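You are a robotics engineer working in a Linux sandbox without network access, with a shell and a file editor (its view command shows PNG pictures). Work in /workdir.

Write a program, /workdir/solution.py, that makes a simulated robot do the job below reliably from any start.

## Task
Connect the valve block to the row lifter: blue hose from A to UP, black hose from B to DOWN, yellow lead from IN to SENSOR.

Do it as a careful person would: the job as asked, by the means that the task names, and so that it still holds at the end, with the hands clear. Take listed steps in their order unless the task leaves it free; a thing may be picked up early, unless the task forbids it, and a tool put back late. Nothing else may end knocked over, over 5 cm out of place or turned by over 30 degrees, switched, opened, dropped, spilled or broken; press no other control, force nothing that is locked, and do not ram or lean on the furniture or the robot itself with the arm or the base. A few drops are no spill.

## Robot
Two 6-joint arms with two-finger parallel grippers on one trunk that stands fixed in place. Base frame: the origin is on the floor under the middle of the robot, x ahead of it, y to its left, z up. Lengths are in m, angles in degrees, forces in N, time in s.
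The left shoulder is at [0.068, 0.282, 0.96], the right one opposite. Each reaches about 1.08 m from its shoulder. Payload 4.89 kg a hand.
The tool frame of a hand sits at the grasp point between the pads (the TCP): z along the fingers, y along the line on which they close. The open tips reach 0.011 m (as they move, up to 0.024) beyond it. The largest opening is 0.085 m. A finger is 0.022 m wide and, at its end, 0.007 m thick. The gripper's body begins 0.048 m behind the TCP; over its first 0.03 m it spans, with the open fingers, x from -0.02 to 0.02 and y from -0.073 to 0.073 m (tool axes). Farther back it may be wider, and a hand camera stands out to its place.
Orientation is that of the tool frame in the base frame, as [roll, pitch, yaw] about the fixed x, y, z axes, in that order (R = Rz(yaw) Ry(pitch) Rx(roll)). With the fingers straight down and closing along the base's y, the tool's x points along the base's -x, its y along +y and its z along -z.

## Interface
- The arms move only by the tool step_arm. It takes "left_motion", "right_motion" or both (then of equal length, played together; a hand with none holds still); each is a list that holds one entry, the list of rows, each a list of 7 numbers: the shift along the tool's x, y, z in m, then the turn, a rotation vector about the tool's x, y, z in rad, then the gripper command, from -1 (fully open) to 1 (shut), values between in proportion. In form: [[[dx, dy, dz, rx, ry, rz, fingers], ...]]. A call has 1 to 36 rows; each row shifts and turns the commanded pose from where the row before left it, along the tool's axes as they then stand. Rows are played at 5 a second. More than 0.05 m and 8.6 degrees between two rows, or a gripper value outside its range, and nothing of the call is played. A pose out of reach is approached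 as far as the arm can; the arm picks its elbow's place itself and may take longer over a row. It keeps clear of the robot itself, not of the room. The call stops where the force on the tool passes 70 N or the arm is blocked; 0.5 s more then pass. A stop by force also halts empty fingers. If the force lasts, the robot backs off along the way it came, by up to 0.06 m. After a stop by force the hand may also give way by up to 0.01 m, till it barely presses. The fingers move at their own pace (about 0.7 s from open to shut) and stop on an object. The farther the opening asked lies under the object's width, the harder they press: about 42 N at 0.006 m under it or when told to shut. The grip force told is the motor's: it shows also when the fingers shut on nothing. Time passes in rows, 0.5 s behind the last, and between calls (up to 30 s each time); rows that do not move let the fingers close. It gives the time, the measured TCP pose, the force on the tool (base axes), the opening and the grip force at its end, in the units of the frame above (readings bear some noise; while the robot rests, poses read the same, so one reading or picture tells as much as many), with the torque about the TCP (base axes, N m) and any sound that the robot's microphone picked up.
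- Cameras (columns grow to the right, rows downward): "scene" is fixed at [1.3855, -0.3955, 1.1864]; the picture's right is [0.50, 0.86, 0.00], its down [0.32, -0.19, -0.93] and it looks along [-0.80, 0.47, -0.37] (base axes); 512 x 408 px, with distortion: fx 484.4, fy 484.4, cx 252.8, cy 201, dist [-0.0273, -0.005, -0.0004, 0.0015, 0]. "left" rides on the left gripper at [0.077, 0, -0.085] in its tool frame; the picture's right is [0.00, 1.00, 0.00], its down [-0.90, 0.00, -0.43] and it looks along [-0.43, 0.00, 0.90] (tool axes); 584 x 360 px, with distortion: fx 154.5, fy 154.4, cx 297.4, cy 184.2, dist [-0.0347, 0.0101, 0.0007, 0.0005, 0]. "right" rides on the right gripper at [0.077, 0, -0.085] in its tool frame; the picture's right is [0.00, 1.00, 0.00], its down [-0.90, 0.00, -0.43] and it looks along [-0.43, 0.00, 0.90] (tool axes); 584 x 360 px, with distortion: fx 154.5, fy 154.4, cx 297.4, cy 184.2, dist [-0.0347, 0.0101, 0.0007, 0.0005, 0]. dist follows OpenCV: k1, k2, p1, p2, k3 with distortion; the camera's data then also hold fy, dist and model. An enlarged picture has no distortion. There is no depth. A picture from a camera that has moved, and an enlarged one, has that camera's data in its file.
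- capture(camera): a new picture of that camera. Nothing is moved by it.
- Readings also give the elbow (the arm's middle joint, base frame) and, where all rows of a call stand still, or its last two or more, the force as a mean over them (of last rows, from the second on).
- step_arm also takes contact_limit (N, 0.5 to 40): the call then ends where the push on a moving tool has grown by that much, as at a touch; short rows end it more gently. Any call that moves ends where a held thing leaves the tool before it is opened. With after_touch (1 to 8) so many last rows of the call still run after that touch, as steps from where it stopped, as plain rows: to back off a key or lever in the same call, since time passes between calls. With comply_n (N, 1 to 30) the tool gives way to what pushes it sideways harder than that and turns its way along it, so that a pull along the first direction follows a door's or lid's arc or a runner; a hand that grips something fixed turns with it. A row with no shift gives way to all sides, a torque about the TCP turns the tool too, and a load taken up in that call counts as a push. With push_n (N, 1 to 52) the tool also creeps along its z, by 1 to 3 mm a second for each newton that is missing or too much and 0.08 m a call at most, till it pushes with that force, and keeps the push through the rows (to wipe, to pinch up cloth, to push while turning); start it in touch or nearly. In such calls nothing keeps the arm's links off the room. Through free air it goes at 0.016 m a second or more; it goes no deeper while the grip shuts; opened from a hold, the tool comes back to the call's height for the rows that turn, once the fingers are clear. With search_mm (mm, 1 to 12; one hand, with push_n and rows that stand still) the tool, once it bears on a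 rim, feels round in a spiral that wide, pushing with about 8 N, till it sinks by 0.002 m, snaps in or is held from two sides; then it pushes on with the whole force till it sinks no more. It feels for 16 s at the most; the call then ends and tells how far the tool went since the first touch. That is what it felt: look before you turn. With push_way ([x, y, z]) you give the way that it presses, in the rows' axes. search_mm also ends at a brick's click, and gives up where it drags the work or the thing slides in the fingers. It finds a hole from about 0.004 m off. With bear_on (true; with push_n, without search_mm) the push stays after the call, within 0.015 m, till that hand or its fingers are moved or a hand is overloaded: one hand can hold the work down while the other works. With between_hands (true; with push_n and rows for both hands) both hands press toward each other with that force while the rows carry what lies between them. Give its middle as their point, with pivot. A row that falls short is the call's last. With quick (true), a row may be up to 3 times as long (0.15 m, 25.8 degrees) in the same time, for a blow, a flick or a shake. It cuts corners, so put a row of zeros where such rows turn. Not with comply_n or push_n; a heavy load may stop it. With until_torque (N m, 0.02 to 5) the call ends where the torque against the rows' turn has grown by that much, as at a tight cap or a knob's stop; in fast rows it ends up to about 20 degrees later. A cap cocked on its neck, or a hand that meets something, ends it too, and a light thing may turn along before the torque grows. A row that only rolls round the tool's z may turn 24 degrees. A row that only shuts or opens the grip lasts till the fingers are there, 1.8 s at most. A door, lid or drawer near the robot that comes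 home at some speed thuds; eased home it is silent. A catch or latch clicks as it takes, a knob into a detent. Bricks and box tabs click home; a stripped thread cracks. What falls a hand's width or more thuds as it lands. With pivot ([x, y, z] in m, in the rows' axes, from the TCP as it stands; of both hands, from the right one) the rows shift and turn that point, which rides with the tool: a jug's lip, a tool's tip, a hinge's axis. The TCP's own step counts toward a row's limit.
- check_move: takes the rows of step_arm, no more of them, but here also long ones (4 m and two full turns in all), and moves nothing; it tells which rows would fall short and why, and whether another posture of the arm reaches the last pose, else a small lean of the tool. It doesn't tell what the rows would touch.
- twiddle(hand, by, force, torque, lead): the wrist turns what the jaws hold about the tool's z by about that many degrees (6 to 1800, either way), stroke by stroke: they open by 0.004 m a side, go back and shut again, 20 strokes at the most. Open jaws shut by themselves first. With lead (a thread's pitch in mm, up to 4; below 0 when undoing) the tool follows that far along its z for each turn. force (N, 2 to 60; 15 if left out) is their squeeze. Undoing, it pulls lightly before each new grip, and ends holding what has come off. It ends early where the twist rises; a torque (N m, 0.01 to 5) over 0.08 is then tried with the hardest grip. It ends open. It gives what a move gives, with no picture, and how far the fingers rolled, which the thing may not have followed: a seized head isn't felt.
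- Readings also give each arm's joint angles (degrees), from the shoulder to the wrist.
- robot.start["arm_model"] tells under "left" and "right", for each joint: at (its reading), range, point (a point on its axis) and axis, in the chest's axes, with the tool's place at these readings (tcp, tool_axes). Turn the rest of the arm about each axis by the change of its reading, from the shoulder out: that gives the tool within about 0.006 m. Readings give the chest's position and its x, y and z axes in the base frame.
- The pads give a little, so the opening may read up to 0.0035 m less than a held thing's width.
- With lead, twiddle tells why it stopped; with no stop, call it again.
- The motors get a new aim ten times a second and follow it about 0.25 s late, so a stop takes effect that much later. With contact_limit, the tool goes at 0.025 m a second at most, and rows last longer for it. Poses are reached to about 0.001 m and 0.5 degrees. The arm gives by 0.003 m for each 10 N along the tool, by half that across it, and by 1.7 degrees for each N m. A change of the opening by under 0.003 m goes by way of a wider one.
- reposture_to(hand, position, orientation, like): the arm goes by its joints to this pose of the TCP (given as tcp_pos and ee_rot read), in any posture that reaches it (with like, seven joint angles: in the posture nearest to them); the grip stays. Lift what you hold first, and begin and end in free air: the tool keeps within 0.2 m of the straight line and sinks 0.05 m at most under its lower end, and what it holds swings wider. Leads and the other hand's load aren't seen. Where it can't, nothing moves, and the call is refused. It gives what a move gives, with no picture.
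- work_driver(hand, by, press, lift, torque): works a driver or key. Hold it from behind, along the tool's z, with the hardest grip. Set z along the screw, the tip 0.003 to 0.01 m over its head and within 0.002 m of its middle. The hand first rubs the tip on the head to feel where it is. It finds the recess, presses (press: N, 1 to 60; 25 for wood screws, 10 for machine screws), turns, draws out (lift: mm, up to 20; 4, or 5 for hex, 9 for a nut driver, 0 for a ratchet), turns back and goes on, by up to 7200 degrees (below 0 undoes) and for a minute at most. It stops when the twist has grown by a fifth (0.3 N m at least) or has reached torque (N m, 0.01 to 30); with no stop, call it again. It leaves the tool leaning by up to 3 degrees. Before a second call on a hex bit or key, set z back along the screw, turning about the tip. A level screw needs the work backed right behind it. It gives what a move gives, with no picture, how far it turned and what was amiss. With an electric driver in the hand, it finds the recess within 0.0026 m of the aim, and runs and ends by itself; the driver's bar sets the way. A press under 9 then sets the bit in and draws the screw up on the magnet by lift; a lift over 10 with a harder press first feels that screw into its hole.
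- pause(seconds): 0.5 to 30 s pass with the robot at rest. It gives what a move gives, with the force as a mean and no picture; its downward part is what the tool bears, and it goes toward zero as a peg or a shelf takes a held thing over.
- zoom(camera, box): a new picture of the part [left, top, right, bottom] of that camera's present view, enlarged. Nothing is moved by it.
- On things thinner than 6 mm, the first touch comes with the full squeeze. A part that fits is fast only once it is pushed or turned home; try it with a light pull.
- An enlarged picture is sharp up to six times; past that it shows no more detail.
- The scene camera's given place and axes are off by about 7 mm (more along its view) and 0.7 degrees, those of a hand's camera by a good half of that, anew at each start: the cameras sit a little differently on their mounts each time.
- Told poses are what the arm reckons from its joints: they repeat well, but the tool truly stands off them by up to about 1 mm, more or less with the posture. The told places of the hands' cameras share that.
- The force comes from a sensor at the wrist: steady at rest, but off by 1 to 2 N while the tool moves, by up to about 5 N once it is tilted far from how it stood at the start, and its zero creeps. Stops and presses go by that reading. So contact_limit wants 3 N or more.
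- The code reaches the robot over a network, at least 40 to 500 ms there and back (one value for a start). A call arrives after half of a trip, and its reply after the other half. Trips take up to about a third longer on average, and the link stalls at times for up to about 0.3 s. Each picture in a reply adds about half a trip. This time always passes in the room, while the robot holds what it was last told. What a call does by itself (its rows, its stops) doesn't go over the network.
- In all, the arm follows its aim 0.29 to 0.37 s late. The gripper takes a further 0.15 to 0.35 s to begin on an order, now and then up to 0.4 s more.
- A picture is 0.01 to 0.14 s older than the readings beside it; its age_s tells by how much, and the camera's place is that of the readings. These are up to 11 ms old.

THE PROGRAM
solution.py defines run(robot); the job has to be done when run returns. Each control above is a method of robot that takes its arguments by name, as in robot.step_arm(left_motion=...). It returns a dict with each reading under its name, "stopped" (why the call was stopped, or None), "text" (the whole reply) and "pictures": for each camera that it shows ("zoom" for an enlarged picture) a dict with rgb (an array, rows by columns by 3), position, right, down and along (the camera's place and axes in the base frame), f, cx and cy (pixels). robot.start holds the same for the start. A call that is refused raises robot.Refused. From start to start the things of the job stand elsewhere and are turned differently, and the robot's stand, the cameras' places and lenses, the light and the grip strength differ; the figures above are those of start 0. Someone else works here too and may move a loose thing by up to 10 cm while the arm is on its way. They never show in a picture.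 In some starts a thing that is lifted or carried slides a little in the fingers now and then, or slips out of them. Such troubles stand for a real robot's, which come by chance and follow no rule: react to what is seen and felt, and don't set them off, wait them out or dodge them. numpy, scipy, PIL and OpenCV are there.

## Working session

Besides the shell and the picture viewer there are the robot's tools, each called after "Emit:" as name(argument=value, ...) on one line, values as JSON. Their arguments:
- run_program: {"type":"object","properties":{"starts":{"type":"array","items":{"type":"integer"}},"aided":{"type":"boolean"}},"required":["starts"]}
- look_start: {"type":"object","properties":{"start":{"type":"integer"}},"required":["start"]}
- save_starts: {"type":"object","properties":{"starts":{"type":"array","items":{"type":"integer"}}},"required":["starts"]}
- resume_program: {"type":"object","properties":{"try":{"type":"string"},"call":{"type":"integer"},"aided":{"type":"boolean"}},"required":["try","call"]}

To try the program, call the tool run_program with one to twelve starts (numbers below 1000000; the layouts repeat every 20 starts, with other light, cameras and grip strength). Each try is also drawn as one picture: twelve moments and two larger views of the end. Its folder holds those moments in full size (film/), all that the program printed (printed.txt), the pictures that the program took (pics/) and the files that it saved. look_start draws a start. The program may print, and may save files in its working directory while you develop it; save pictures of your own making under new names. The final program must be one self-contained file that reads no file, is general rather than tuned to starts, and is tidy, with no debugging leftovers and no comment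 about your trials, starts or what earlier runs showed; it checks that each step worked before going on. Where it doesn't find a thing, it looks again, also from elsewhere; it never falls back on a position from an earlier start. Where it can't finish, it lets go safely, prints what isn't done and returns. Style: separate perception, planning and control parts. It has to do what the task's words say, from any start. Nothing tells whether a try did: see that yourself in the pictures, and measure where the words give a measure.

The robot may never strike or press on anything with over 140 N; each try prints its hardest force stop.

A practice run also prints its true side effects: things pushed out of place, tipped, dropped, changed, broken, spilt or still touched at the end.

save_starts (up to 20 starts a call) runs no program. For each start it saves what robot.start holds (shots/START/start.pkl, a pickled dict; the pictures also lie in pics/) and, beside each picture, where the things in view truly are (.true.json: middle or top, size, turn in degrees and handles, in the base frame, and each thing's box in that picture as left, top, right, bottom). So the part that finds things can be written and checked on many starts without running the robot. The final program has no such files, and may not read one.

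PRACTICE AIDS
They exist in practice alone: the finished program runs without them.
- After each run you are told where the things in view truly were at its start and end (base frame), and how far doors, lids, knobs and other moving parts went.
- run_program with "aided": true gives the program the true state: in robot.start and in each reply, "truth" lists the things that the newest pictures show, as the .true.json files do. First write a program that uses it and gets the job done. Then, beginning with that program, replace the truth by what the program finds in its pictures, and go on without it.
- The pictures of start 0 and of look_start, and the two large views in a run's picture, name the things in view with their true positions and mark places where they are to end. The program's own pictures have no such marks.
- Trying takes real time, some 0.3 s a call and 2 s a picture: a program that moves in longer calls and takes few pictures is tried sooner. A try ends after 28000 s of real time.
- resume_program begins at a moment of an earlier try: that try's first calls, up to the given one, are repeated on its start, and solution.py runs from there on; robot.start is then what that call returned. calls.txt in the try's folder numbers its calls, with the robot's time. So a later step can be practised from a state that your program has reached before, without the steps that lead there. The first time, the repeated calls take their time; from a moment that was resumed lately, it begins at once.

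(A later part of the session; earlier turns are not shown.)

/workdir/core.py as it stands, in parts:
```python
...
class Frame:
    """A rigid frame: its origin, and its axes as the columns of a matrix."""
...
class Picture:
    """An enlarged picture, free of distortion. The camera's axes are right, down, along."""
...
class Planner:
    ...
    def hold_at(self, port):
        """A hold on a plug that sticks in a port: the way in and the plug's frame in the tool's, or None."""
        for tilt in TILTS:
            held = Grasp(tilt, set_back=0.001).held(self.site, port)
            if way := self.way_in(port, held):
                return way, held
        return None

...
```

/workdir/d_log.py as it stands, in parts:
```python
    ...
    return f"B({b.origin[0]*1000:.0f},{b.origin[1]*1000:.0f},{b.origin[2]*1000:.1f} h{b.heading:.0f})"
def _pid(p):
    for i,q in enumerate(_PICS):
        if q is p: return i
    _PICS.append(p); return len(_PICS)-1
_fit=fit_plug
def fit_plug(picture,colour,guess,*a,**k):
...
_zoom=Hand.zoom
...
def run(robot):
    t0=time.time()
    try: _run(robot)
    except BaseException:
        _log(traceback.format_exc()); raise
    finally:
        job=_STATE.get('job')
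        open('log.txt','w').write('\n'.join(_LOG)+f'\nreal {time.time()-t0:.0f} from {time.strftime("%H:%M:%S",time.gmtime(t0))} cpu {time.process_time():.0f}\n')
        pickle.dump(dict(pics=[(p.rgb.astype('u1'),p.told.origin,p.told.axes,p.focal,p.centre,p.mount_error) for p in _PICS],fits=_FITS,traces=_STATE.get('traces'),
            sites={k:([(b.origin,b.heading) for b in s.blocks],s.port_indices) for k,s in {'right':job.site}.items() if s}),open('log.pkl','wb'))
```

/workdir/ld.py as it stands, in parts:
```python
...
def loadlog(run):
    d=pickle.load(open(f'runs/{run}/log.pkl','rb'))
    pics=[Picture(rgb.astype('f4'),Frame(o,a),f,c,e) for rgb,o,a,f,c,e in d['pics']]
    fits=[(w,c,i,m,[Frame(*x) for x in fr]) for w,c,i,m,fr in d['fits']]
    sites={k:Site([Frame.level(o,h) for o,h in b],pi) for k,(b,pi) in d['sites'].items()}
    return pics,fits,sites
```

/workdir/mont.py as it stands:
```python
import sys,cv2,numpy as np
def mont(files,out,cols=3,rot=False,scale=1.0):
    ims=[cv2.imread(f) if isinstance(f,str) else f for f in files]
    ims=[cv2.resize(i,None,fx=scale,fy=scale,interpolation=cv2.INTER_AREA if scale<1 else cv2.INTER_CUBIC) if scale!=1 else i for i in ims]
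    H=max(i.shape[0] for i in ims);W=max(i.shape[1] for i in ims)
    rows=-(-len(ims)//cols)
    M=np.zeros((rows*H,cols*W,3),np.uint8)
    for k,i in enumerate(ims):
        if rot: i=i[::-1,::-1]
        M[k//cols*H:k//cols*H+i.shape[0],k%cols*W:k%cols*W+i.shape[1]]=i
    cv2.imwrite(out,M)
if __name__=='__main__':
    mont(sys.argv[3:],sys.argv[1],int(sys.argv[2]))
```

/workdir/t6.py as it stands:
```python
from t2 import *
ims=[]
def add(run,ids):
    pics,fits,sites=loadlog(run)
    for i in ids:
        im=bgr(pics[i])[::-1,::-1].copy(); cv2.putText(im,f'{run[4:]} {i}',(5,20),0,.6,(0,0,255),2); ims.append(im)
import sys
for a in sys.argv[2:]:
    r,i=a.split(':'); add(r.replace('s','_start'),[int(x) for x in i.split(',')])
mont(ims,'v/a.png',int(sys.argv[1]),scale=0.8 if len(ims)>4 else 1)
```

```bash
cd /workdir && python3 - <<'EOF'
s=open('d_log.py').read()
a=s[s.index('def _pid(p):'):s.index('_fit=fit_plug')]
s=s.replace(a,'''def _pid(p):
    if not hasattr(p,'_i'):
        p._i=len(_PICS); _PICS.append((cv2.imencode('.png',p.rgb.astype('u1'))[1],p.told.origin,p.told.axes,p.focal,p.centre,p.mount_error))
    return p._i
''')
s=s.replace("[(p.rgb.astype('u1'),p.told.origin,p.told.axes,p.focal,p.centre,p.mount_error) for p in _PICS]","_PICS")
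s=s.replace("cpu {time.process_time():.0f}","cpu {time.process_time():.0f} rss {__import__(\"resource\").getrusage(0).ru_maxrss//1024}")
open('d_log.py','w').write(s)
s=open('ld.py').read()
s=s.replace("pics=[Picture(rgb.astype('f4'),Frame(o,a),f,c,e) for","pics=[Picture((rgb if rgb.ndim==3 else cv2.imdecode(rgb,1)).astype('f4'),Frame(o,a),f,c,e) for")
open('ld.py','w').write(s)
EOF
for s in 17 0 15 2; do echo "== $s"; grep -B14 '^!! \(pick_up\|pull_free\)' runs/013_start$s/log.txt | grep 'inspect\|trace\|!!\|plan \|pick_up' | grep -v plug_in | cut -c1-120 | sed 's/| vs guess.*//; s/Grasp(tilt=/(/; s/twist=//; s/set_back=//; s/play=//; s/tips=//'; done; ls runs/013_start9/pics | grep png | tail -8 | tr '\n' ' '
```

```text
== 17
   fit inspect black pic33 m=0.55 B(-96,-280,5.7 h-72) 
   plan grasp (15.0, 0.0, 0.0, 0.008, 0.0015) 0.1s
   fit pick_up black pic34 m=0.54 B(-96,-281,6.7 h-72) 
!! pick_up the fingers hold no plug: they stand 22.8 mm apart
   fit inspect black pic36 m=0.56 B(-101,-279,6.1 h-73) 
   plan grasp (15.0, 0.0, 0.0, 0.008, 0.0015) 0.1s
   fit pick_up black pic37 m=0.54 B(-100,-280,6.6 h-72) 
!! pick_up the fingers hold no plug: they stand 23.2 mm apart
   fit inspect black pic42 m=0.62 B(-145,-152,5.7 h-30) 
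   plan grasp (8.0, 0.0, 0.0, 0.004, 0.0015) 0.2s
   fit pick_up black pic43 m=0.54 B(-145,-153,6.9 h-30) 
!! pick_up the fingers met something 5 mm before the grasp
   fit inspect black pic45 m=0.60 B(-145,-153,5.7 h-31) 
   plan grasp (8.0, 0.0, 0.0, 0.004, 0.0015) 0.1s
   fit pick_up black pic46 m=0.53 B(-145,-153,7.3 h-31) 
!! pick_up the fingers met something 8 mm before the grasp
   fit inspect yellow pic59 m=0.60 B(-99,141,9.0 h103) 
   plan grasp (8.0, 0.0, 0.0, 0.008, 0.0045) 0.1s
   fit pick_up yellow pic60 m=0.56 B(-99,140,8.2 h103) 
!! pick_up the fingers hold no plug: they stand 12.0 mm apart
   fit inspect yellow pic62 m=0.55 B(-100,146,8.2 h109) 
   plan grasp (15.0, 24.0, 0.005, 0.004, 0.0045) 0.1s
   fit pick_up yellow pic63 m=0.53 B(-100,146,7.5 h109) 
!! pick_up the fingers hold no plug: they stand 11.2 mm apart
== 0
   fit inspect yellow pic54 m=0.49 B(-37,-127,8.1 h-43) 
   plan grasp None 0.0s
   trace pic 55 76
   plan pull ['B(-78,-93,25.2 h161)', 'B(-143,-15,37.2 h132)'] 0.9s
!! pull_free the fingers hold no cable: they stand 0.0 mm apart
== 15
   fit inspect black pic33 m=0.67 B(-23,133,7.0 h5) 
   plan grasp None 0.0s
   trace pic 34 76
   plan pull ['B(-124,102,25.2 h-151)', 'B(-219,61,37.2 h-157)'] 1.0s
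!! pull_free the fingers hold no cable: they stand 0.0 mm apart
== 2
   fit inspect yellow pic48 m=0.48 B(-45,-161,7.7 h136) 
   plan grasp None 0.1s
   trace pic 49 1
!! pull_free neither the yellow plug nor its cable can be grasped
   fit inspect yellow pic51 m=0.48 B(-45,-161,7.7 h136) 
   plan grasp None 0.0s
   trace pic 52 1
!! pull_free neither the yellow plug nor its cable can be grasped
279_zoom.png 283_zoom.png 285_zoom.png 288_zoom.png 290_zoom.png 292_zoom.png 294_zoom.png 297_zoom.png 
```

```bash
cd /workdir && python3 t6.py 3 013s17:34,43,60 013s0:55 013s15:34 013s2:48 && python3 -c "
from mont import *
a=cv2.imread('v/a.png'); b=[cv2.resize(cv2.imread(f'runs/013_start9/pics/{n}_zoom.png')[::-1,::-1],None,fx=.8,fy=.8,interpolation=cv2.INTER_AREA) for n in (292,294,297)]
b=np.hstack(b); cv2.imwrite('v/a.png',np.vstack([a,b[:,:a.shape[1]]]))"
```

```text
(no output)
```

View /workdir/v/a.png

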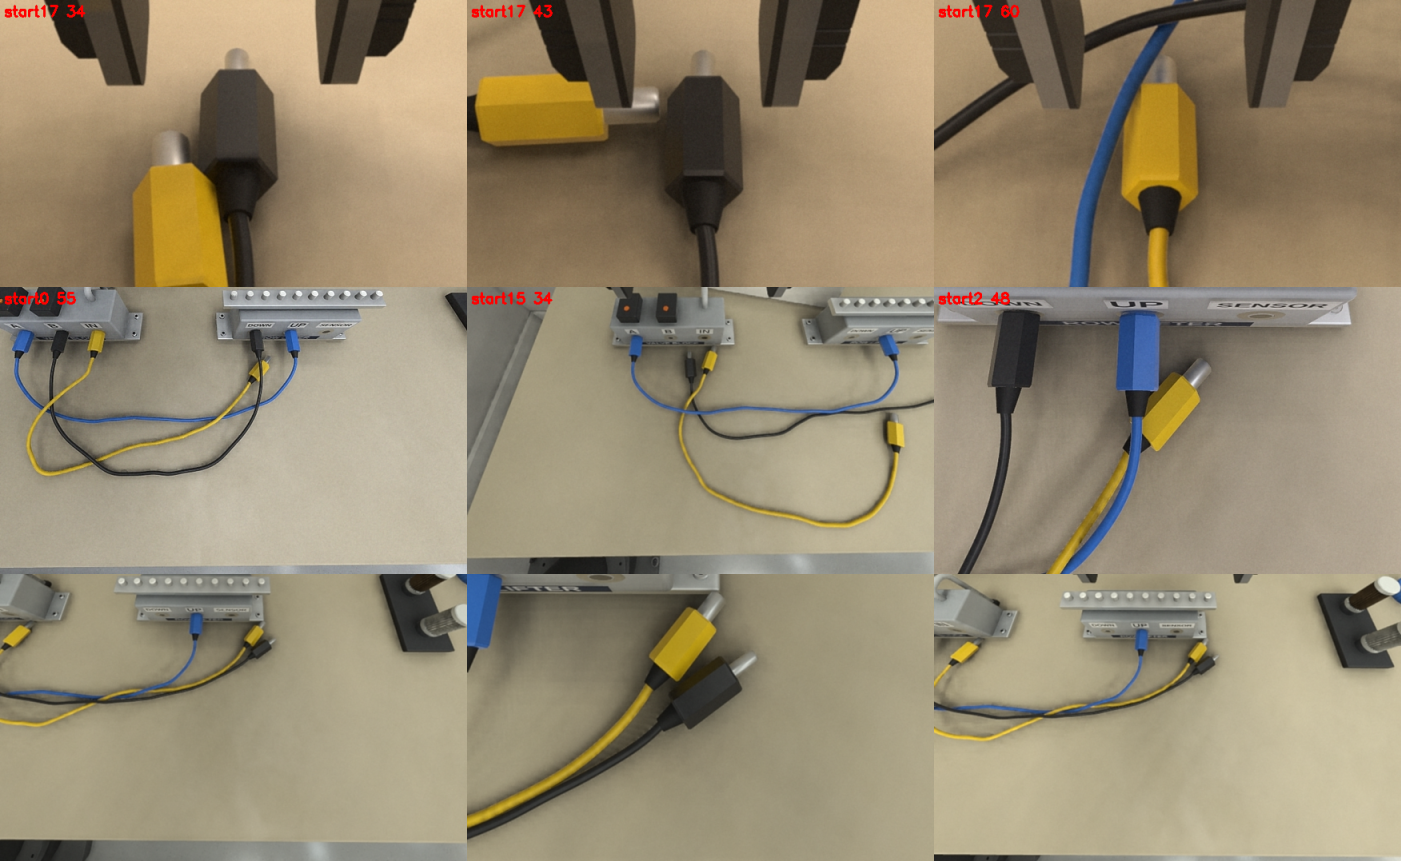

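```bash
cd /workdir && wc -l src/*.py && cat src/00_head.py src/10_picture.py
```

```text
  142 src/00_head.py
   60 src/10_picture.py
  216 src/11_blocks.py
  246 src/12_plugs.py
   59 src/20_arm.py
  276 src/21_plan.py
  101 src/30_hand.py
  478 src/31_job.py
 1578 total
"""Connects the valve block to the row lifter with two hoses and a sensor lead.

The file has four parts: the shapes of the things, perception (pictures to poses),
planning (reach, clearance, choice of grasp) and control (hands and the job's steps).
Lengths are in m, angles in degrees and forces in N.
"""
from dataclasses import dataclass, replace
from functools import cached_property
from itertools import islice, product

import cv2
import numpy as np
from scipy import ndimage
from scipy.optimize import least_squares, linear_sum_assignment
from scipy.spatial.transform import Rotation

# ======================================================================================
# The job and the shapes of its things
# ======================================================================================

CONNECTIONS = (("blue", "A", "UP"), ("black", "B", "DOWN"), ("yellow", "IN", "SENSOR"))
PLUGS = tuple((colour, name) for colour, *names in CONNECTIONS for name in names)
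PORT_NAMES = tuple(name for _, name in PLUGS)

PORT_PITCH = 0.050            # between neighbouring ports of a block
PORT_HEIGHT = 0.038           # above the bench
HOLE_RADIUS = 0.004

# A block's frame sits in its middle port: x into the port, y to the left. The boxes hold
# its body, its foot and the parts on its top.
BLOCK_BOXES = (((0.0, -0.088, -0.04), (0.06, 0.088, 0.037)), ((-0.007, -0.103, -0.04), (0.07, 0.103, -0.027)))
VALVE_TOP_BOX = ((0.0, -0.075, 0.037), (0.06, 0.075, 0.072))
LIFTER_TOP_BOX = ((0.0, -0.112, 0.037), (0.06, 0.112, 0.072))

# The bench's frame lies on the bench between the blocks and has their axes. The hands keep
# out of these boxes, behind and beside the blocks, where the chart and other things stand.
KEEP_OUT_BOXES = (((0.075, -0.33, 0.0), (0.5, 0.33, 0.05)),
                  ((0.105, -0.33, 0.05), (0.5, 0.33, 0.12)),
                  ((0.15, -0.33, 0.12), (0.5, 0.33, 0.27)),
                  ((-0.06, -0.8, 0.0), (0.5, -0.455, 0.09)))
WORK_AREA = ((-0.2, -0.37, -1.0), (0.0, 0.35, 1.0))       # where a plug may be laid

# A plug is a hexagonal body with a pin in front and a black boot behind. Its frame sits
# in the middle of the body's front: x along the pin, z up while it lies on the bench.
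BODY_LENGTH = 0.028
BODY_FLAT = 0.0075            # from the axis to a flat
BODY_CORNER = 0.00866         # from the axis to a corner
PIN_LENGTH = 0.013
PIN_RADIUS = {"blue": 0.003, "black": 0.003, "yellow": 0.004}
BOOT_LENGTH = 0.008
BOOT_RADII = (0.0055, 0.0034)
CABLE_RADIUS = 0.002
CABLE_LENGTH = 0.43           # from boot to boot
PLUG_LENGTH = BODY_LENGTH + BOOT_LENGTH

FINGER_HALF_WIDTH = 0.011
FINGER_THICKNESS = 0.0075
FULL_OPENING = 0.0853

UP = np.array([0.0, 0.0, 1.0])


class Trouble(Exception):
    """A step did not work; the message says what was seen or felt."""


def direction(heading):
    """The level unit vector of a heading."""
    angle = np.radians(heading)
    return np.array([np.cos(angle), np.sin(angle), 0.0])


def heading_of(vector):
    return float(np.degrees(np.arctan2(vector[1], vector[0])))


def wrap(angle):
    return (angle + 180.0) % 360.0 - 180.0


def grid(xs, ys):
    """All pairs (x, y) as an array of shape (len(ys), len(xs), 2)."""
    return np.stack(np.meshgrid(xs, ys), axis=-1)


@dataclass(frozen=True)
class Frame:
    """A rigid frame: its origin, and its axes as the columns of a matrix."""
    origin: np.ndarray
    axes: np.ndarray

    @staticmethod
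    def level(origin, heading):
        return Frame(np.asarray(origin, float), Rotation.from_euler("z", heading, degrees=True).as_matrix())

    @staticmethod
    def tool(origin, heading, tilt, roll=0.0):
        """A tool with its fingers down, closing across the heading. Its wrist leans back from
        the heading by the tilt and to the right by the roll. The camera is on the rear side."""
        return Frame(np.asarray(origin, float),
                     Rotation.from_euler("ZXY", [heading, roll, 180.0 - tilt], degrees=True).as_matrix())

    @property
    def heading(self):
        """The heading of the x axis."""
        return heading_of(self.axes[:, 0])

    def to_world(self, points):
        return np.asarray(points) @ self.axes.T + self.origin

    def to_local(self, points):
        return (np.asarray(points) - self.origin) @ self.axes

    def __matmul__(self, other):
        return Frame(self.to_world(other.origin), self.axes @ other.axes)

    def inverse(self):
        return Frame(-self.origin @ self.axes, self.axes.T)

    def shifted(self, shift):
        """The frame moved by a shift given in the outer axes."""
        return Frame(self.origin + shift, self.axes)

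    def nudged(self, change):
        """The frame moved by a shift and a rotation vector (rad), both in its own axes."""
        return self @ Frame(np.asarray(change[:3], float), Rotation.from_rotvec(change[3:]).as_matrix())


ROOM = Frame(np.zeros(3), np.eye(3))


def tool_angles(tool):
    """A tool's heading, tilt and roll, as Frame.tool takes them."""
    heading, roll, pitch = Rotation.from_matrix(tool.axes).as_euler("ZXY", degrees=True)
    return heading, wrap(180.0 - pitch), roll


def fingertip_reach(gap):
    """How far the fingertips stand beyond the TCP at an opening."""
    return np.sqrt(0.0575 ** 2 - (gap / 2 - 0.0055) ** 2) - 0.0331


# ======================================================================================
# Perception
# ======================================================================================

@dataclass
class Picture:
    """An enlarged picture, free of distortion. The camera's axes are right, down, along."""
    rgb: np.ndarray
    told: Frame                   # the camera's place as the robot tells it
    focal: float
    centre: np.ndarray
    mount_error: np.ndarray       # from the told to the true camera, as for Frame.nudged

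    def __post_init__(self):
        self.camera = self.told.nudged(self.mount_error)
        self.grey = self.rgb.mean(axis=2)

    @staticmethod
    def from_reply(data, mount_error):
        axes = Rotation.from_matrix(np.column_stack([data["right"], data["down"], data["along"]])).as_matrix()
        return Picture(np.asarray(data["rgb"], np.float32), Frame(np.asarray(data["position"], float), axes),
                       data["f"], np.array([data["cx"], data["cy"]]), mount_error)

    @cached_property
    def edges(self):
        return edge_field(self)

    def project(self, points, camera=None):
        local = (camera or self.camera).to_local(points)
        return local[..., :2] / np.maximum(local[..., 2:], 1e-6) * self.focal + self.centre

    def rays(self, pixels):
        flat = (np.asarray(pixels, float) - self.centre) / self.focal
        return np.concatenate([flat, np.ones_like(flat[..., :1])], axis=-1) @ self.camera.axes.T

    def covers(self, points, border=2):
        pixels = self.project(points)
        return np.all((pixels >= border) & (pixels <= np.array(self.grey.shape[::-1]) - 1 - border), axis=-1)

    def sample(self, points, image):
        """The image's values at a two-dimensional array of points in the room."""
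        return sample_pixels(image, self.project(points))


def sample_pixels(image, pixels):
    pixels = np.clip(pixels, -1e4, 1e4).astype(np.float32)
    return cv2.remap(image, pixels, None, cv2.INTER_LINEAR, borderMode=cv2.BORDER_REPLICATE)


def blur(image, sigma):
    return cv2.GaussianBlur(image, (0, 0), sigma)


def correlation(values, pattern):
    """The normalised correlation along the last axis."""
    values = values - values.mean(axis=-1, keepdims=True)
    pattern = pattern - pattern.mean()
    return values @ pattern / (np.linalg.norm(values, axis=-1) * np.linalg.norm(pattern) + 1e-9)
```

```bash
cd /workdir && cat src/11_blocks.py src/12_plugs.py
```

```text
# -- Blocks ----------------------------------------------------------------------------

PORT_OFFSETS = np.array([[0.0, PORT_PITCH, 0.0], [0.0, 0.0, 0.0], [0.0, -PORT_PITCH, 0.0]])


def ports_of(block):
    """The frames of a block's ports, from left to right."""
    return [Frame(origin, block.axes) for origin in block.to_world(PORT_OFFSETS)]


def face_points(flat):
    """Points of a block's face from (to the right, up), in the block's frame."""
    return np.stack([np.zeros_like(flat[..., 0]), -flat[..., 0], flat[..., 1]], axis=-1)


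def face_pattern():
    """Points on a face with the brightness expected there: holes, labels and name plate."""
    spots = []
    for port in (-PORT_PITCH, 0.0, PORT_PITCH):
        for angle in np.arange(0.0, 360.0, 45.0):
            x, y, _ = direction(angle)
            spots.append((port + 0.0015 * x, 0.0015 * y, 0.0))
            spots.append((port + 0.0085 * x, 0.0085 * y, 1.0))
        spots += [(port + x, y, 1.3) for x in (-0.0072, 0.0072) for y in (0.0165, 0.0275)]
    for x in np.linspace(-0.043, 0.043, 12):
        spots += [(x, -0.0165, 0.25), (x, -0.0255, 0.25), (x, -0.0115, 1.0)]
    spots += [(x, y, 1.0) for x in (-0.066, -0.025, 0.025, 0.066) for y in (-0.006, 0.0, 0.006)]
    spots += [(x, y, 0.9) for x in (-0.066, -0.058, 0.058, 0.066) for y in (-0.017, -0.023)]
    spots = np.array(spots)
    return face_points(spots[:, :2]), spots[:, 2]


def dark_spots(picture, count=90):
    """The pixels of small dark spots that are brighter all round."""
    log = np.log(picture.grey + 8.0)
    found = []
    for sigma in (0.9, 1.5, 2.5, 4.0, 6.5):
        inner = blur(log, sigma * 0.7)
        around = [ndimage.shift(inner, np.round(2.8 * sigma * direction(angle)[:2]), order=0, mode="nearest")
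                  for angle in range(0, 360, 45)]
        contrast = np.min(around, axis=0) - inner
        bowl = blur(log, sigma * 1.6) - blur(log, sigma)
        peaks = (bowl == ndimage.maximum_filter(bowl, size=5)) & (contrast > 0.15)
        peaks[[0, -1], :] = peaks[:, [0, -1]] = False
        for row, column in zip(*np.nonzero(peaks)):
            pixel = (column + parabola_top(bowl[row, column - 1:column + 2]),
                     row + parabola_top(bowl[row - 1:row + 2, column]))
            found.append((contrast[row, column], sigma, pixel))
    spots = []
    for _, sigma, pixel in sorted(found, reverse=True):
        if len(spots) < count and all(np.hypot(*np.subtract(pixel, other)) > 2 * sigma for other in spots):
            spots.append(pixel)
    return np.array(spots).reshape(-1, 2)


def parabola_top(values):
    """Where the parabola through three values has its top, from the middle one."""
    bend = values[0] - 2 * values[1] + values[2]
    return float(0.5 * (values[0] - values[2]) / bend) if bend < 0 else 0.0


def find_blocks(picture):
    """The blocks whose faces the picture shows. Any two dark spots may be the outer holes:
    being level and a known way apart, they fix a pose, which the face's pattern tests."""
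    rays = picture.rays(dark_spots(picture))
    rays = rays[rays[:, 2] < -0.1]
    rays = rays / -rays[:, 2:]
    points, brightness = face_pattern()
    poses = []
    for left, right in product(rays, rays):
        if left[0] * right[1] - left[1] * right[0] >= 0:
            continue
        drop = 2 * PORT_PITCH / np.linalg.norm(left - right)
        if 0.03 < drop < 0.8:
            poses.append(Frame.level(picture.camera.origin + drop * (left + right) / 2,
                                     heading_of(left - right) - 90.0))
    if not poses:
        return []
    world = np.array([pose.to_world(points) for pose in poses])
    scores = correlation(picture.sample(world, picture.grey), brightness) * picture.covers(world).all(axis=1)
    blocks = []
    for index in np.argsort(-scores)[:np.count_nonzero(scores > 0.8)]:
        pose = poses[index]
        if (all(np.linalg.norm(pose.origin - other.origin) > 0.1 for other in blocks)
                and sum(hole_pixel(picture, port) is not None for port in ports_of(pose)) >= 2):
            blocks.append(pose)
    return blocks


def hole_pixel(picture, port):
    """The pixel of the middle of the hole expected at a port's frame, or None."""
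    step = 0.0002
    flat = grid(np.arange(-40, 41) * step, np.arange(-40, 41) * step)
    points = port.to_world(face_points(flat))
    if not picture.covers(points).all():
        return None
    patch = picture.sample(points, picture.grey)
    dark, bright = np.percentile(patch, [4, 70])
    darkness = np.clip(2 * (bright - patch) / (bright - dark + 1e-6) - 0.5, 0, 1)
    labels, _ = ndimage.label(darkness > 0.5)
    blob = labels == np.argmax(np.bincount(labels[labels > 0], minlength=2))
    radius = np.sqrt(blob.sum() / np.pi) * step
    if dark > 0.7 * bright or abs(radius - HOLE_RADIUS) > 0.0012:
        return None
    middle = np.average(flat.reshape(-1, 2), axis=0, weights=(darkness * ndimage.binary_dilation(blob, iterations=3)).ravel())
    if np.linalg.norm(flat[blob] - middle, axis=1).max() > radius + 0.0009:
        return None
    return picture.project(port.to_world(face_points(middle)))


def sight_holes(picture, blocks):
    """Sightings (picture, block index, port index, port's frame, pixel) of roughly known blocks."""
    sightings = []
    for seen in find_blocks(picture):
        for index, block in enumerate(blocks):
            if np.linalg.norm(seen.origin - block.origin) < 0.045:
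                sightings += [(picture, index, port, frame, hole_pixel(picture, frame))
                              for port, frame in enumerate(ports_of(seen))]
    return [sighting for sighting in sightings if sighting[-1] is not None]


def adjust_blocks_and_mount(sightings, blocks):
    """Fits the blocks' poses and the error of the camera's mount to sightings of the holes.
    Returns them with the typical misfit, as a length at the holes."""
    def unpack(values):
        return values[:6], [Frame.level(row[:3], np.degrees(row[3])) for row in values[6:].reshape(-1, 4)]

    def misfits(values):
        mount_error, frames = unpack(values)
        rows = []
        for picture, block, port, _, pixel in sightings:
            hole = frames[block].to_world(PORT_OFFSETS[port])
            scale = np.linalg.norm(hole - picture.told.origin) / picture.focal
            rows.append((picture.project(hole, picture.told.nudged(mount_error)) - pixel) * scale)
        return np.ravel(rows)

    def residuals(values):
        return np.concatenate([misfits(values) / 0.0002, values[:3] / 0.005, values[3:6] / 0.007,
                               (values[6:] - first[6:]) / 0.1])

    first = np.concatenate([np.zeros(6)] + [[*block.origin, np.radians(block.heading)] for block in blocks])
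    best = least_squares(residuals, first, x_scale=0.001, loss="soft_l1", f_scale=2.0).x
    return *unpack(best), float(np.sqrt(np.mean(misfits(best) ** 2)))


def ink_shape(ink):
    """A word's ink, cropped and brought to a fixed size, and its width over its height."""
    rows, columns = np.nonzero(ink > 0.5)
    if len(rows) < 20:
        return np.zeros(48 * 16), 0.1
    crop = ink[rows.min():rows.max() + 1, columns.min():columns.max() + 1].astype(np.float32)
    return blur(cv2.resize(crop, (48, 16), interpolation=cv2.INTER_AREA), 1.0).ravel(), crop.shape[1] / crop.shape[0]


def label_scores(picture, port):
    """How well the label over a port matches each of the port names."""
    flat = grid(np.arange(-0.0235, 0.0235, 0.0002), np.arange(0.0288, 0.0152, -0.0002))
    patch = picture.sample(port.to_world(face_points(flat)), picture.grey)
    dark, bright = np.percentile(patch, [2, 60])
    shape, aspect = ink_shape(np.clip((bright - patch) / (bright - dark + 1e-6), 0, 1))
    scores = []
    for name in PORT_NAMES:
        canvas = np.zeros((120, 480), np.uint8)
        cv2.putText(canvas, name, (20, 95), cv2.FONT_HERSHEY_SIMPLEX, 3.0, 1, 11)
        drawn, drawn_aspect = ink_shape(canvas)
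        scores.append(correlation(shape, drawn) - 0.7 * abs(np.log(aspect / drawn_aspect)))
    return np.array(scores)


def read_port_names(sightings):
    """The index (three to a block) of the port that bears each name, or None if a label is unclear."""
    scores = [[] for _ in PORT_NAMES]
    for picture, block, port, frame, _ in sightings:
        scores[3 * block + port].append(label_scores(picture, frame))
    if not all(scores):
        return None
    table = np.array([np.max(rows, axis=0) for rows in scores])
    ports, names = linear_sum_assignment(-table)
    if table[ports, names].min() < 0.4:
        return None
    return {PORT_NAMES[name]: port for port, name in zip(ports, names)}


def box_distance(points, low, high):
    """The distance of points from a box; below zero inside it."""
    outside = np.maximum(np.subtract(low, points), np.subtract(points, high))
    return np.linalg.norm(np.maximum(outside, 0), axis=-1) + np.minimum(outside.max(axis=-1), 0)


class Site:
    """The blocks, their ports by name and the bench, as one hand's camera measures them."""

    def __init__(self, blocks, port_indices):
        self.blocks, self.port_indices = blocks, port_indices
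        ports = [port for block in blocks for port in ports_of(block)]
        self.ports = {name: ports[index] for name, index in port_indices.items()}
        self.bench = Frame.level(np.mean([block.origin for block in blocks], axis=0) - PORT_HEIGHT * UP,
                                 heading_of(sum(block.axes[:, 0] for block in blocks)))
        self.boxes = [(block, box) for block in blocks for box in BLOCK_BOXES] + [(self.bench, box) for box in KEEP_OUT_BOXES]
        self.boxes += [(blocks[port_indices["A"] // 3], VALVE_TOP_BOX), (blocks[port_indices["UP"] // 3], LIFTER_TOP_BOX)]

    def height(self, points):
        return np.asarray(points)[..., 2] - self.bench.origin[2]

    def at_height(self, point, height):
        return np.array([point[0], point[1], self.bench.origin[2] + height])

    def along(self, point):
        """How far a point lies to the left of the middle between the blocks."""
        return float(self.bench.to_local(point)[1])

    def distance(self, points):
        """The distance of points from the blocks and from the space round them that is not free."""
        return np.min([box_distance(frame.to_local(points), *box) for frame, box in self.boxes], axis=0)


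# -- Leads and plugs -------------------------------------------------------------------

def colour_masks(picture, bench, over_bench=True):
    """How blue, yellow and black each pixel is (0 to 1), judged against the bench's colour.
    Black is less warm than a shadow on the bench; so is the floor, which is left out."""
    points = bench_points(bench, (-0.2, -0.4), (-0.02, 0.4), 0.004, 0.0)
    smooth = blur(picture.rgb, 0.7)
    seen = picture.sample(points, smooth)[picture.covers(points)]
    if len(seen) < 100:
        seen = smooth.reshape(-1, 3)
    ratio = (smooth + 4) / (np.median(seen[seen.sum(axis=1) >= np.median(seen.sum(axis=1))], axis=0) + 4)
    blueness = (ratio[..., 2] - ratio[..., 0]) / (ratio[..., 2] + ratio[..., 0] + 0.25)
    masks = {"blue": np.clip((blueness - 0.22) / 0.14, 0, 1), "yellow": np.clip((-blueness - 0.18) / 0.14, 0, 1)}
    darkness = 0.5 + 2 * np.clip(blueness, 0, 0.08) - ratio[..., 1]
    masks["black"] = np.clip(darkness / 0.14, 0, 1) * (1 - cv2.dilate(masks["blue"] + masks["yellow"], np.ones((3, 3))))
    if over_bench:
        masks["black"] *= convex_cover((np.abs(blueness) < 0.035) & (ratio[..., 1] > 0.55))
    return masks


def convex_cover(mask):
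    """The convex hull of a mask's larger patches, as a mask."""
    cover = np.zeros(mask.shape, np.uint8)
    patches = cv2.findNonZero((blur(mask.astype(np.float32), 2.5) > 0.8).astype(np.uint8))
    if patches is not None:
        cv2.fillConvexPoly(cover, cv2.convexHull(patches), 1)
    return cv2.dilate(cover, np.ones((5, 5), np.uint8))


def bench_points(bench, low, high, step, height):
    """A grid of points at a height over the bench, between two corners in its frame."""
    flat = grid(np.arange(low[0], high[0], step), np.arange(low[1], high[1], step))
    return bench.to_world(np.dstack([flat, np.full(flat.shape[:2], height)]))


def plug_pattern(picture, masks, colour, origins, headings):
    """How much like a lying plug of a colour the picture looks, for every origin and heading."""
    def share(mask, xs, ys):
        local = np.array([(x, y, 0.0) for x in xs for y in ys])
        offsets = np.array([Frame.level(np.zeros(3), heading).to_world(local) for heading in headings])
        points = origins[:, None, None] + offsets
        return picture.sample(points.reshape(len(origins), -1, 3), mask).reshape(points.shape[:3]).mean(axis=2)

    own = masks[colour]
    body = share(own, np.linspace(-0.025, -0.003, 5), (-0.006, 0.0, 0.006))
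    beside = share(own, np.linspace(-0.03, 0.002, 5), (-0.0135, 0.0135))
    ahead = share(own, (0.007, 0.011, 0.016), (-0.005, 0.0, 0.005))
    shoulders = share(own, (-0.036, -0.041), (-0.0075, 0.0075))
    boot = share(masks["black"], (-0.0325, -0.035), (-0.0015, 0.0015))
    cable = share(own, (-0.04, -0.044, -0.048), (0.0,))
    return 0.6 * body + 0.25 * boot + 0.15 * cable - 0.5 * beside - 0.3 * ahead - 0.2 * shoulders


def find_plugs(picture, site, colour, filled_ports):
    """The rough frames of the plugs of a colour that lie loose on the bench, the best first."""
    bench = site.bench
    known = [port.to_world([-BODY_LENGTH / 2, 0, 0]) for port in filled_ports]
    masks = colour_masks(picture, bench)
    step = 0.002
    points = bench_points(bench, (-0.45, -0.65), (0.15, 0.65), step, BODY_FLAT)
    filled = blur(picture.sample(points, masks[colour]) * picture.covers(points), 0.004 / step)
    labels, count = ndimage.label(filled > 0.7)
    headings = np.arange(0.0, 360.0, 10.0)
    shifts = np.dstack([grid(*[np.arange(-0.022, 0.0221, 0.002)] * 2), np.zeros((23, 23))]).reshape(-1, 3)
    plugs = []
    for label in range(1, count + 1):
        blob = points[labels == label]
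        middle = blob.mean(axis=0)
        sight = (middle - picture.camera.origin) / np.linalg.norm(middle - picture.camera.origin)
        if (len(blob) * step ** 2 > 0.0012
                or any(np.linalg.norm(np.cross(point - middle, sight)) < 0.012 for point in known)
                or site.distance(middle + 0.006 * UP - sight * np.linspace(0, 0.15, 30)[:, None]).min() < 0):
            continue
        scores = plug_pattern(picture, masks, colour, middle + shifts, headings)
        place, turn = np.unravel_index(np.argmax(scores), scores.shape)
        if scores[place, turn] > 0.6:
            plugs.append((float(scores[place, turn]), Frame.level(middle + shifts[place], headings[turn])))
    return [plug for _, plug in sorted(plugs, key=lambda plug: -plug[0])]


class Solid:
    """A convex solid round the plug's axis, given by rings (x, radius)."""

    def __init__(self, rings, sides):
        angles = np.arange(sides) * 2 * np.pi / sides
        corners = np.array([[(x, radius * np.cos(angle), radius * np.sin(angle)) for angle in angles] for x, radius in rings])
        following = np.roll(corners, -1, axis=1)
        walls = np.cross(following[:-1] - corners[:-1], corners[1:] - corners[:-1])
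        walls /= np.linalg.norm(walls, axis=-1, keepdims=True)
        self.round = sides > 6
        self.corners, self.following, self.walls = corners, following, walls
        self.normals = np.vstack([walls.reshape(-1, 3), [[-1, 0, 0], [1, 0, 0]]])
        self.offsets = np.concatenate([np.sum(walls * corners[:-1], axis=-1).ravel(), [-rings[0][0], rings[-1][0]]])

    def edges(self, eye):
        """The edges that may show from a point, as (start, end, is on the outline)."""
        facing = self.normals @ eye > self.offsets
        walls = facing[:-2].reshape(self.walls.shape[:2])
        bands = np.vstack([np.full(walls.shape[1], facing[-2]), walls, np.full(walls.shape[1], facing[-1])])
        across = zip(self.corners.reshape(-1, 3), self.following.reshape(-1, 3), (bands[:-1] != bands[1:]).ravel())
        along = zip(self.corners[:-1].reshape(-1, 3), self.corners[1:].reshape(-1, 3),
                    (walls != np.roll(walls, 1, axis=1)).ravel())
        return list(across) + [edge for edge in along if edge[2] or not self.round]

    def hides(self, points, eye):
        slopes = (points - eye) @ self.normals.T
        shares = (self.offsets - self.normals @ eye) / np.where(np.abs(slopes) < 1e-12, 1e-12, slopes)
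        enter = np.where(slopes < 0, shares, -np.inf).max(axis=-1)
        leave = np.where(slopes >= 0, shares, np.inf).min(axis=-1)
        return (enter < leave) & (enter < 0.998)


def plug_solids(colour):
    bevel = 0.0008
    body = Solid([(-BODY_LENGTH, BODY_CORNER - bevel), (-BODY_LENGTH + bevel, BODY_CORNER),
                  (-bevel, BODY_CORNER), (0.0, BODY_CORNER - bevel)], 6)
    boot = Solid([(-BODY_LENGTH - BOOT_LENGTH, BOOT_RADII[1]), (-BODY_LENGTH, BOOT_RADII[0])], 20)
    radius = PIN_RADIUS[colour]
    pin = Solid([(0.0, radius), (PIN_LENGTH - bevel, radius), (PIN_LENGTH, radius - bevel)], 20)
    return body, boot, pin


def plug_edges(solids, eye, spacing=0.001):
    """Points on the plug's visible edges, the edges' directions there, and weights."""
    points, tangents, weights = [], [], []
    for solid, trust in zip(solids, (1.0, 0.6, 0.4)):
        for start, end, outline in solid.edges(eye):
            length = np.linalg.norm(end - start)
            count = max(1, round(length / spacing))
            ring = abs(end[0] - start[0]) < 1e-9
            points.append(start + (np.arange(count)[:, None] + 0.5) / count * (end - start))
            tangents.append(np.tile((end - start) / length, (count, 1)))
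            weights.append(np.full(count, trust * length / count * (1.0 if outline else 0.35 if ring else 0.7)))
    points, tangents, weights = np.vstack(points), np.vstack(tangents), np.concatenate(weights)
    shown = ~np.any([solid.hides(points, eye) for solid in solids], axis=0)
    return points[shown], tangents[shown], weights[shown]


def edge_field(picture):
    """Per pixel the edge's strength times (cos, sin) of twice its normal's angle. Strong and
    faint edges count alike, as long as they stand out from the grain."""
    log = blur(np.log(picture.rgb + 25.0), 1.1)
    gx, gy = cv2.Sobel(log, cv2.CV_32F, 1, 0), cv2.Sobel(log, cv2.CV_32F, 0, 1)
    xx, xy, yy = (gx * gx).sum(axis=2), (gx * gy).sum(axis=2), (gy * gy).sum(axis=2)
    power = xx + yy
    scale = ndimage.maximum_filter(power, size=5) + 6 * np.median(power)
    return np.dstack([xx - yy, 2 * xy]) / scale[..., None]


def fit_plug(picture, colour, guess, spread, doubt, slot=np.inf):
    """Fits a plug's edges to a picture by annealed sampling. `spread` is how far to search and
    `doubt` how far the guess may well be off, both as for Frame.nudged. Of a plug between the
    pads, only the edges within a slot's width count. Returns (match from 0 to 1, frame)."""
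    random = np.random.default_rng(0)
    solids = plug_solids(colour)
    camera = guess.inverse() @ picture.camera

    def matches(changes, mean, softness):
        current = ROOM.nudged(mean)
        points, tangents, weights = plug_edges(solids, current.to_local(camera.origin))
        flat = (picture.project(current.to_world(points + 1e-4 * tangents), camera)
                - picture.project(current.to_world(points), camera))
        weights = weights * np.linalg.norm(flat, axis=1) * (np.abs(points @ current.axes.T @ camera.axes[:, 0]) < slot / 2)
        angle = 2 * np.arctan2(flat[:, 0], -flat[:, 1])
        turns = Rotation.from_rotvec(changes[:, 3:]).as_matrix()
        pixels = picture.project(points @ turns.transpose(0, 2, 1) + changes[:, None, :3], camera)
        sigma = softness * picture.focal / np.linalg.norm(camera.origin)
        field = sample_pixels(blur(picture.edges, sigma) * np.hypot(1, sigma / 0.9) if sigma else picture.edges, pixels)
        return np.clip(field[..., 0] * np.cos(angle) + field[..., 1] * np.sin(angle), 0, 1) @ weights / weights.sum()

    mean, covariance = np.zeros(6), np.diag(np.square(spread))
    for softness in (0.0009, 0.0007, 0.0005, 0.0004, 0.0003, 0.0002, 0.00015, 0.0001, 0, 0, 0, 0, 0, 0):
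        changes = random.multivariate_normal(mean, covariance, 900)
        worth = matches(changes, mean, softness) - 0.006 * np.sum(np.square(changes / doubt), axis=1)
        best = changes[np.argsort(-worth)[:45]]
        mean, covariance = best.mean(axis=0), 0.25 * covariance + np.cov(best.T)
    return float(matches(mean[None], mean, 0)[0]), guess.nudged(mean)


def colour_share(picture, site, plug, colour):
    """How much of the upper side of a plug's body has a colour."""
    points = plug.to_world([[(x, 0.0, 0.0) for x in np.linspace(-0.02, -0.002, 10)]]) + BODY_FLAT * UP
    return float(picture.sample(points, colour_masks(picture, site.bench, over_bench=False)[colour]).mean())


@dataclass(frozen=True)
class Clutter:
    """Points of the bench that are taken, as seen from above."""
    points: np.ndarray
    tall: np.ndarray              # which of them stand higher than a cable that lies flat
    own: np.ndarray               # which have the colour of the lead that is dealt with

    def only(self, chosen):
        return Clutter(self.points[chosen], self.tall[chosen], self.own[chosen])

    def with_tall(self, points):
        count = len(points)
        return Clutter(np.vstack([self.points, points]), np.r_[self.tall, np.ones(count, bool)],
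                       np.r_[self.own, np.zeros(count, bool)])


def find_clutter(pictures, site, filled_ports, plug, colour, step=0.0015):
    """Everything but one plug that lies on the bench. Other plugs, cables that hang from their
    ports and cables that lie across this plug count as tall."""
    points = bench_points(site.bench, (-0.3, -0.48), (0.12, 0.48), step, 2 * CABLE_RADIUS)
    nearest = np.argmin([np.linalg.norm(points - picture.camera.origin, axis=-1) + ~picture.covers(points)
                         for picture in pictures], axis=0)
    own, foreign, body, whole = np.zeros((4, *nearest.shape), bool)
    for index, picture in enumerate(pictures):
        shown = (nearest == index) & picture.covers(points)
        for name, mask in colour_masks(picture, site.bench).items():
            (own if name == colour else foreign)[shown & (picture.sample(points, mask) > 0.6)] = True
        near = shown & (np.linalg.norm(points - plug.origin, axis=-1) < 0.06)
        hidden = [solid.hides(plug.to_local(points[near]), plug.to_local(picture.camera.origin)) for solid in plug_solids(colour)]
        body[near], whole[near] = hidden[0] & ~hidden[1], np.any(hidden, axis=0)
    across = foreign & ndimage.binary_erosion(body)
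    taken = ndimage.binary_opening((own | foreign) & ~ndimage.binary_dilation(whole, iterations=2) | across, np.ones((2, 2)))
    tall = across | ndimage.binary_dilation(ndimage.binary_opening(taken, np.ones((7, 7))), iterations=3)
    for port in filled_ports:
        tall |= np.linalg.norm(points - port.origin, axis=-1) < 0.1
    return Clutter(points[taken], tall[taken], own[taken])


def trace_cable(picture, site, plug, colour, length=0.3, step=0.004):
    """Level frames along the cable behind a plug, a step apart, each pointing toward the plug.
    A beam search follows the cable's colour, also under other cables."""
    masks = colour_masks(picture, site.bench)
    worth = blur(1.3 * masks[colour] + 0.4 * np.max(list(masks.values()), axis=0), 1.0) - 0.6
    turns = np.arange(-20.0, 21.0, 4.0)
    boot = plug.to_world([-PLUG_LENGTH, 0.0, 0.0])
    sight = boot - picture.camera.origin
    paths = np.array([[[*(boot + sight * (2 * CABLE_RADIUS - site.height(boot)) / sight[2]), plug.heading]]])
    scores, best = np.zeros(1), (0.0, paths[0])
    for _ in range(int(length / step)):
        headings = paths[:, -1, 3:] + turns
        points = paths[:, -1, None, :3] - step * np.dstack([np.cos(np.radians(headings)), np.sin(np.radians(headings)), 0 * headings])
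        totals = scores[:, None] + np.where(picture.covers(points), picture.sample(points, worth), -0.6) - (turns / 30) ** 2
        order = np.argsort(-totals.ravel())
        cells = np.round(np.dstack([points[..., :2] / 0.001, headings / 8]).reshape(-1, 3))
        kept = np.unravel_index(order[np.sort(np.unique(cells[order], axis=0, return_index=True)[1])[:400]], totals.shape)
        paths = np.concatenate([paths[kept[0]], np.column_stack([points[kept], headings[kept]])[:, None]], axis=1)
        scores = totals[kept]
        best = max(best, (scores[0], paths[0]), key=lambda entry: entry[0])
    return [Frame.level(row[:3], row[3]) for row in best[1]]
```

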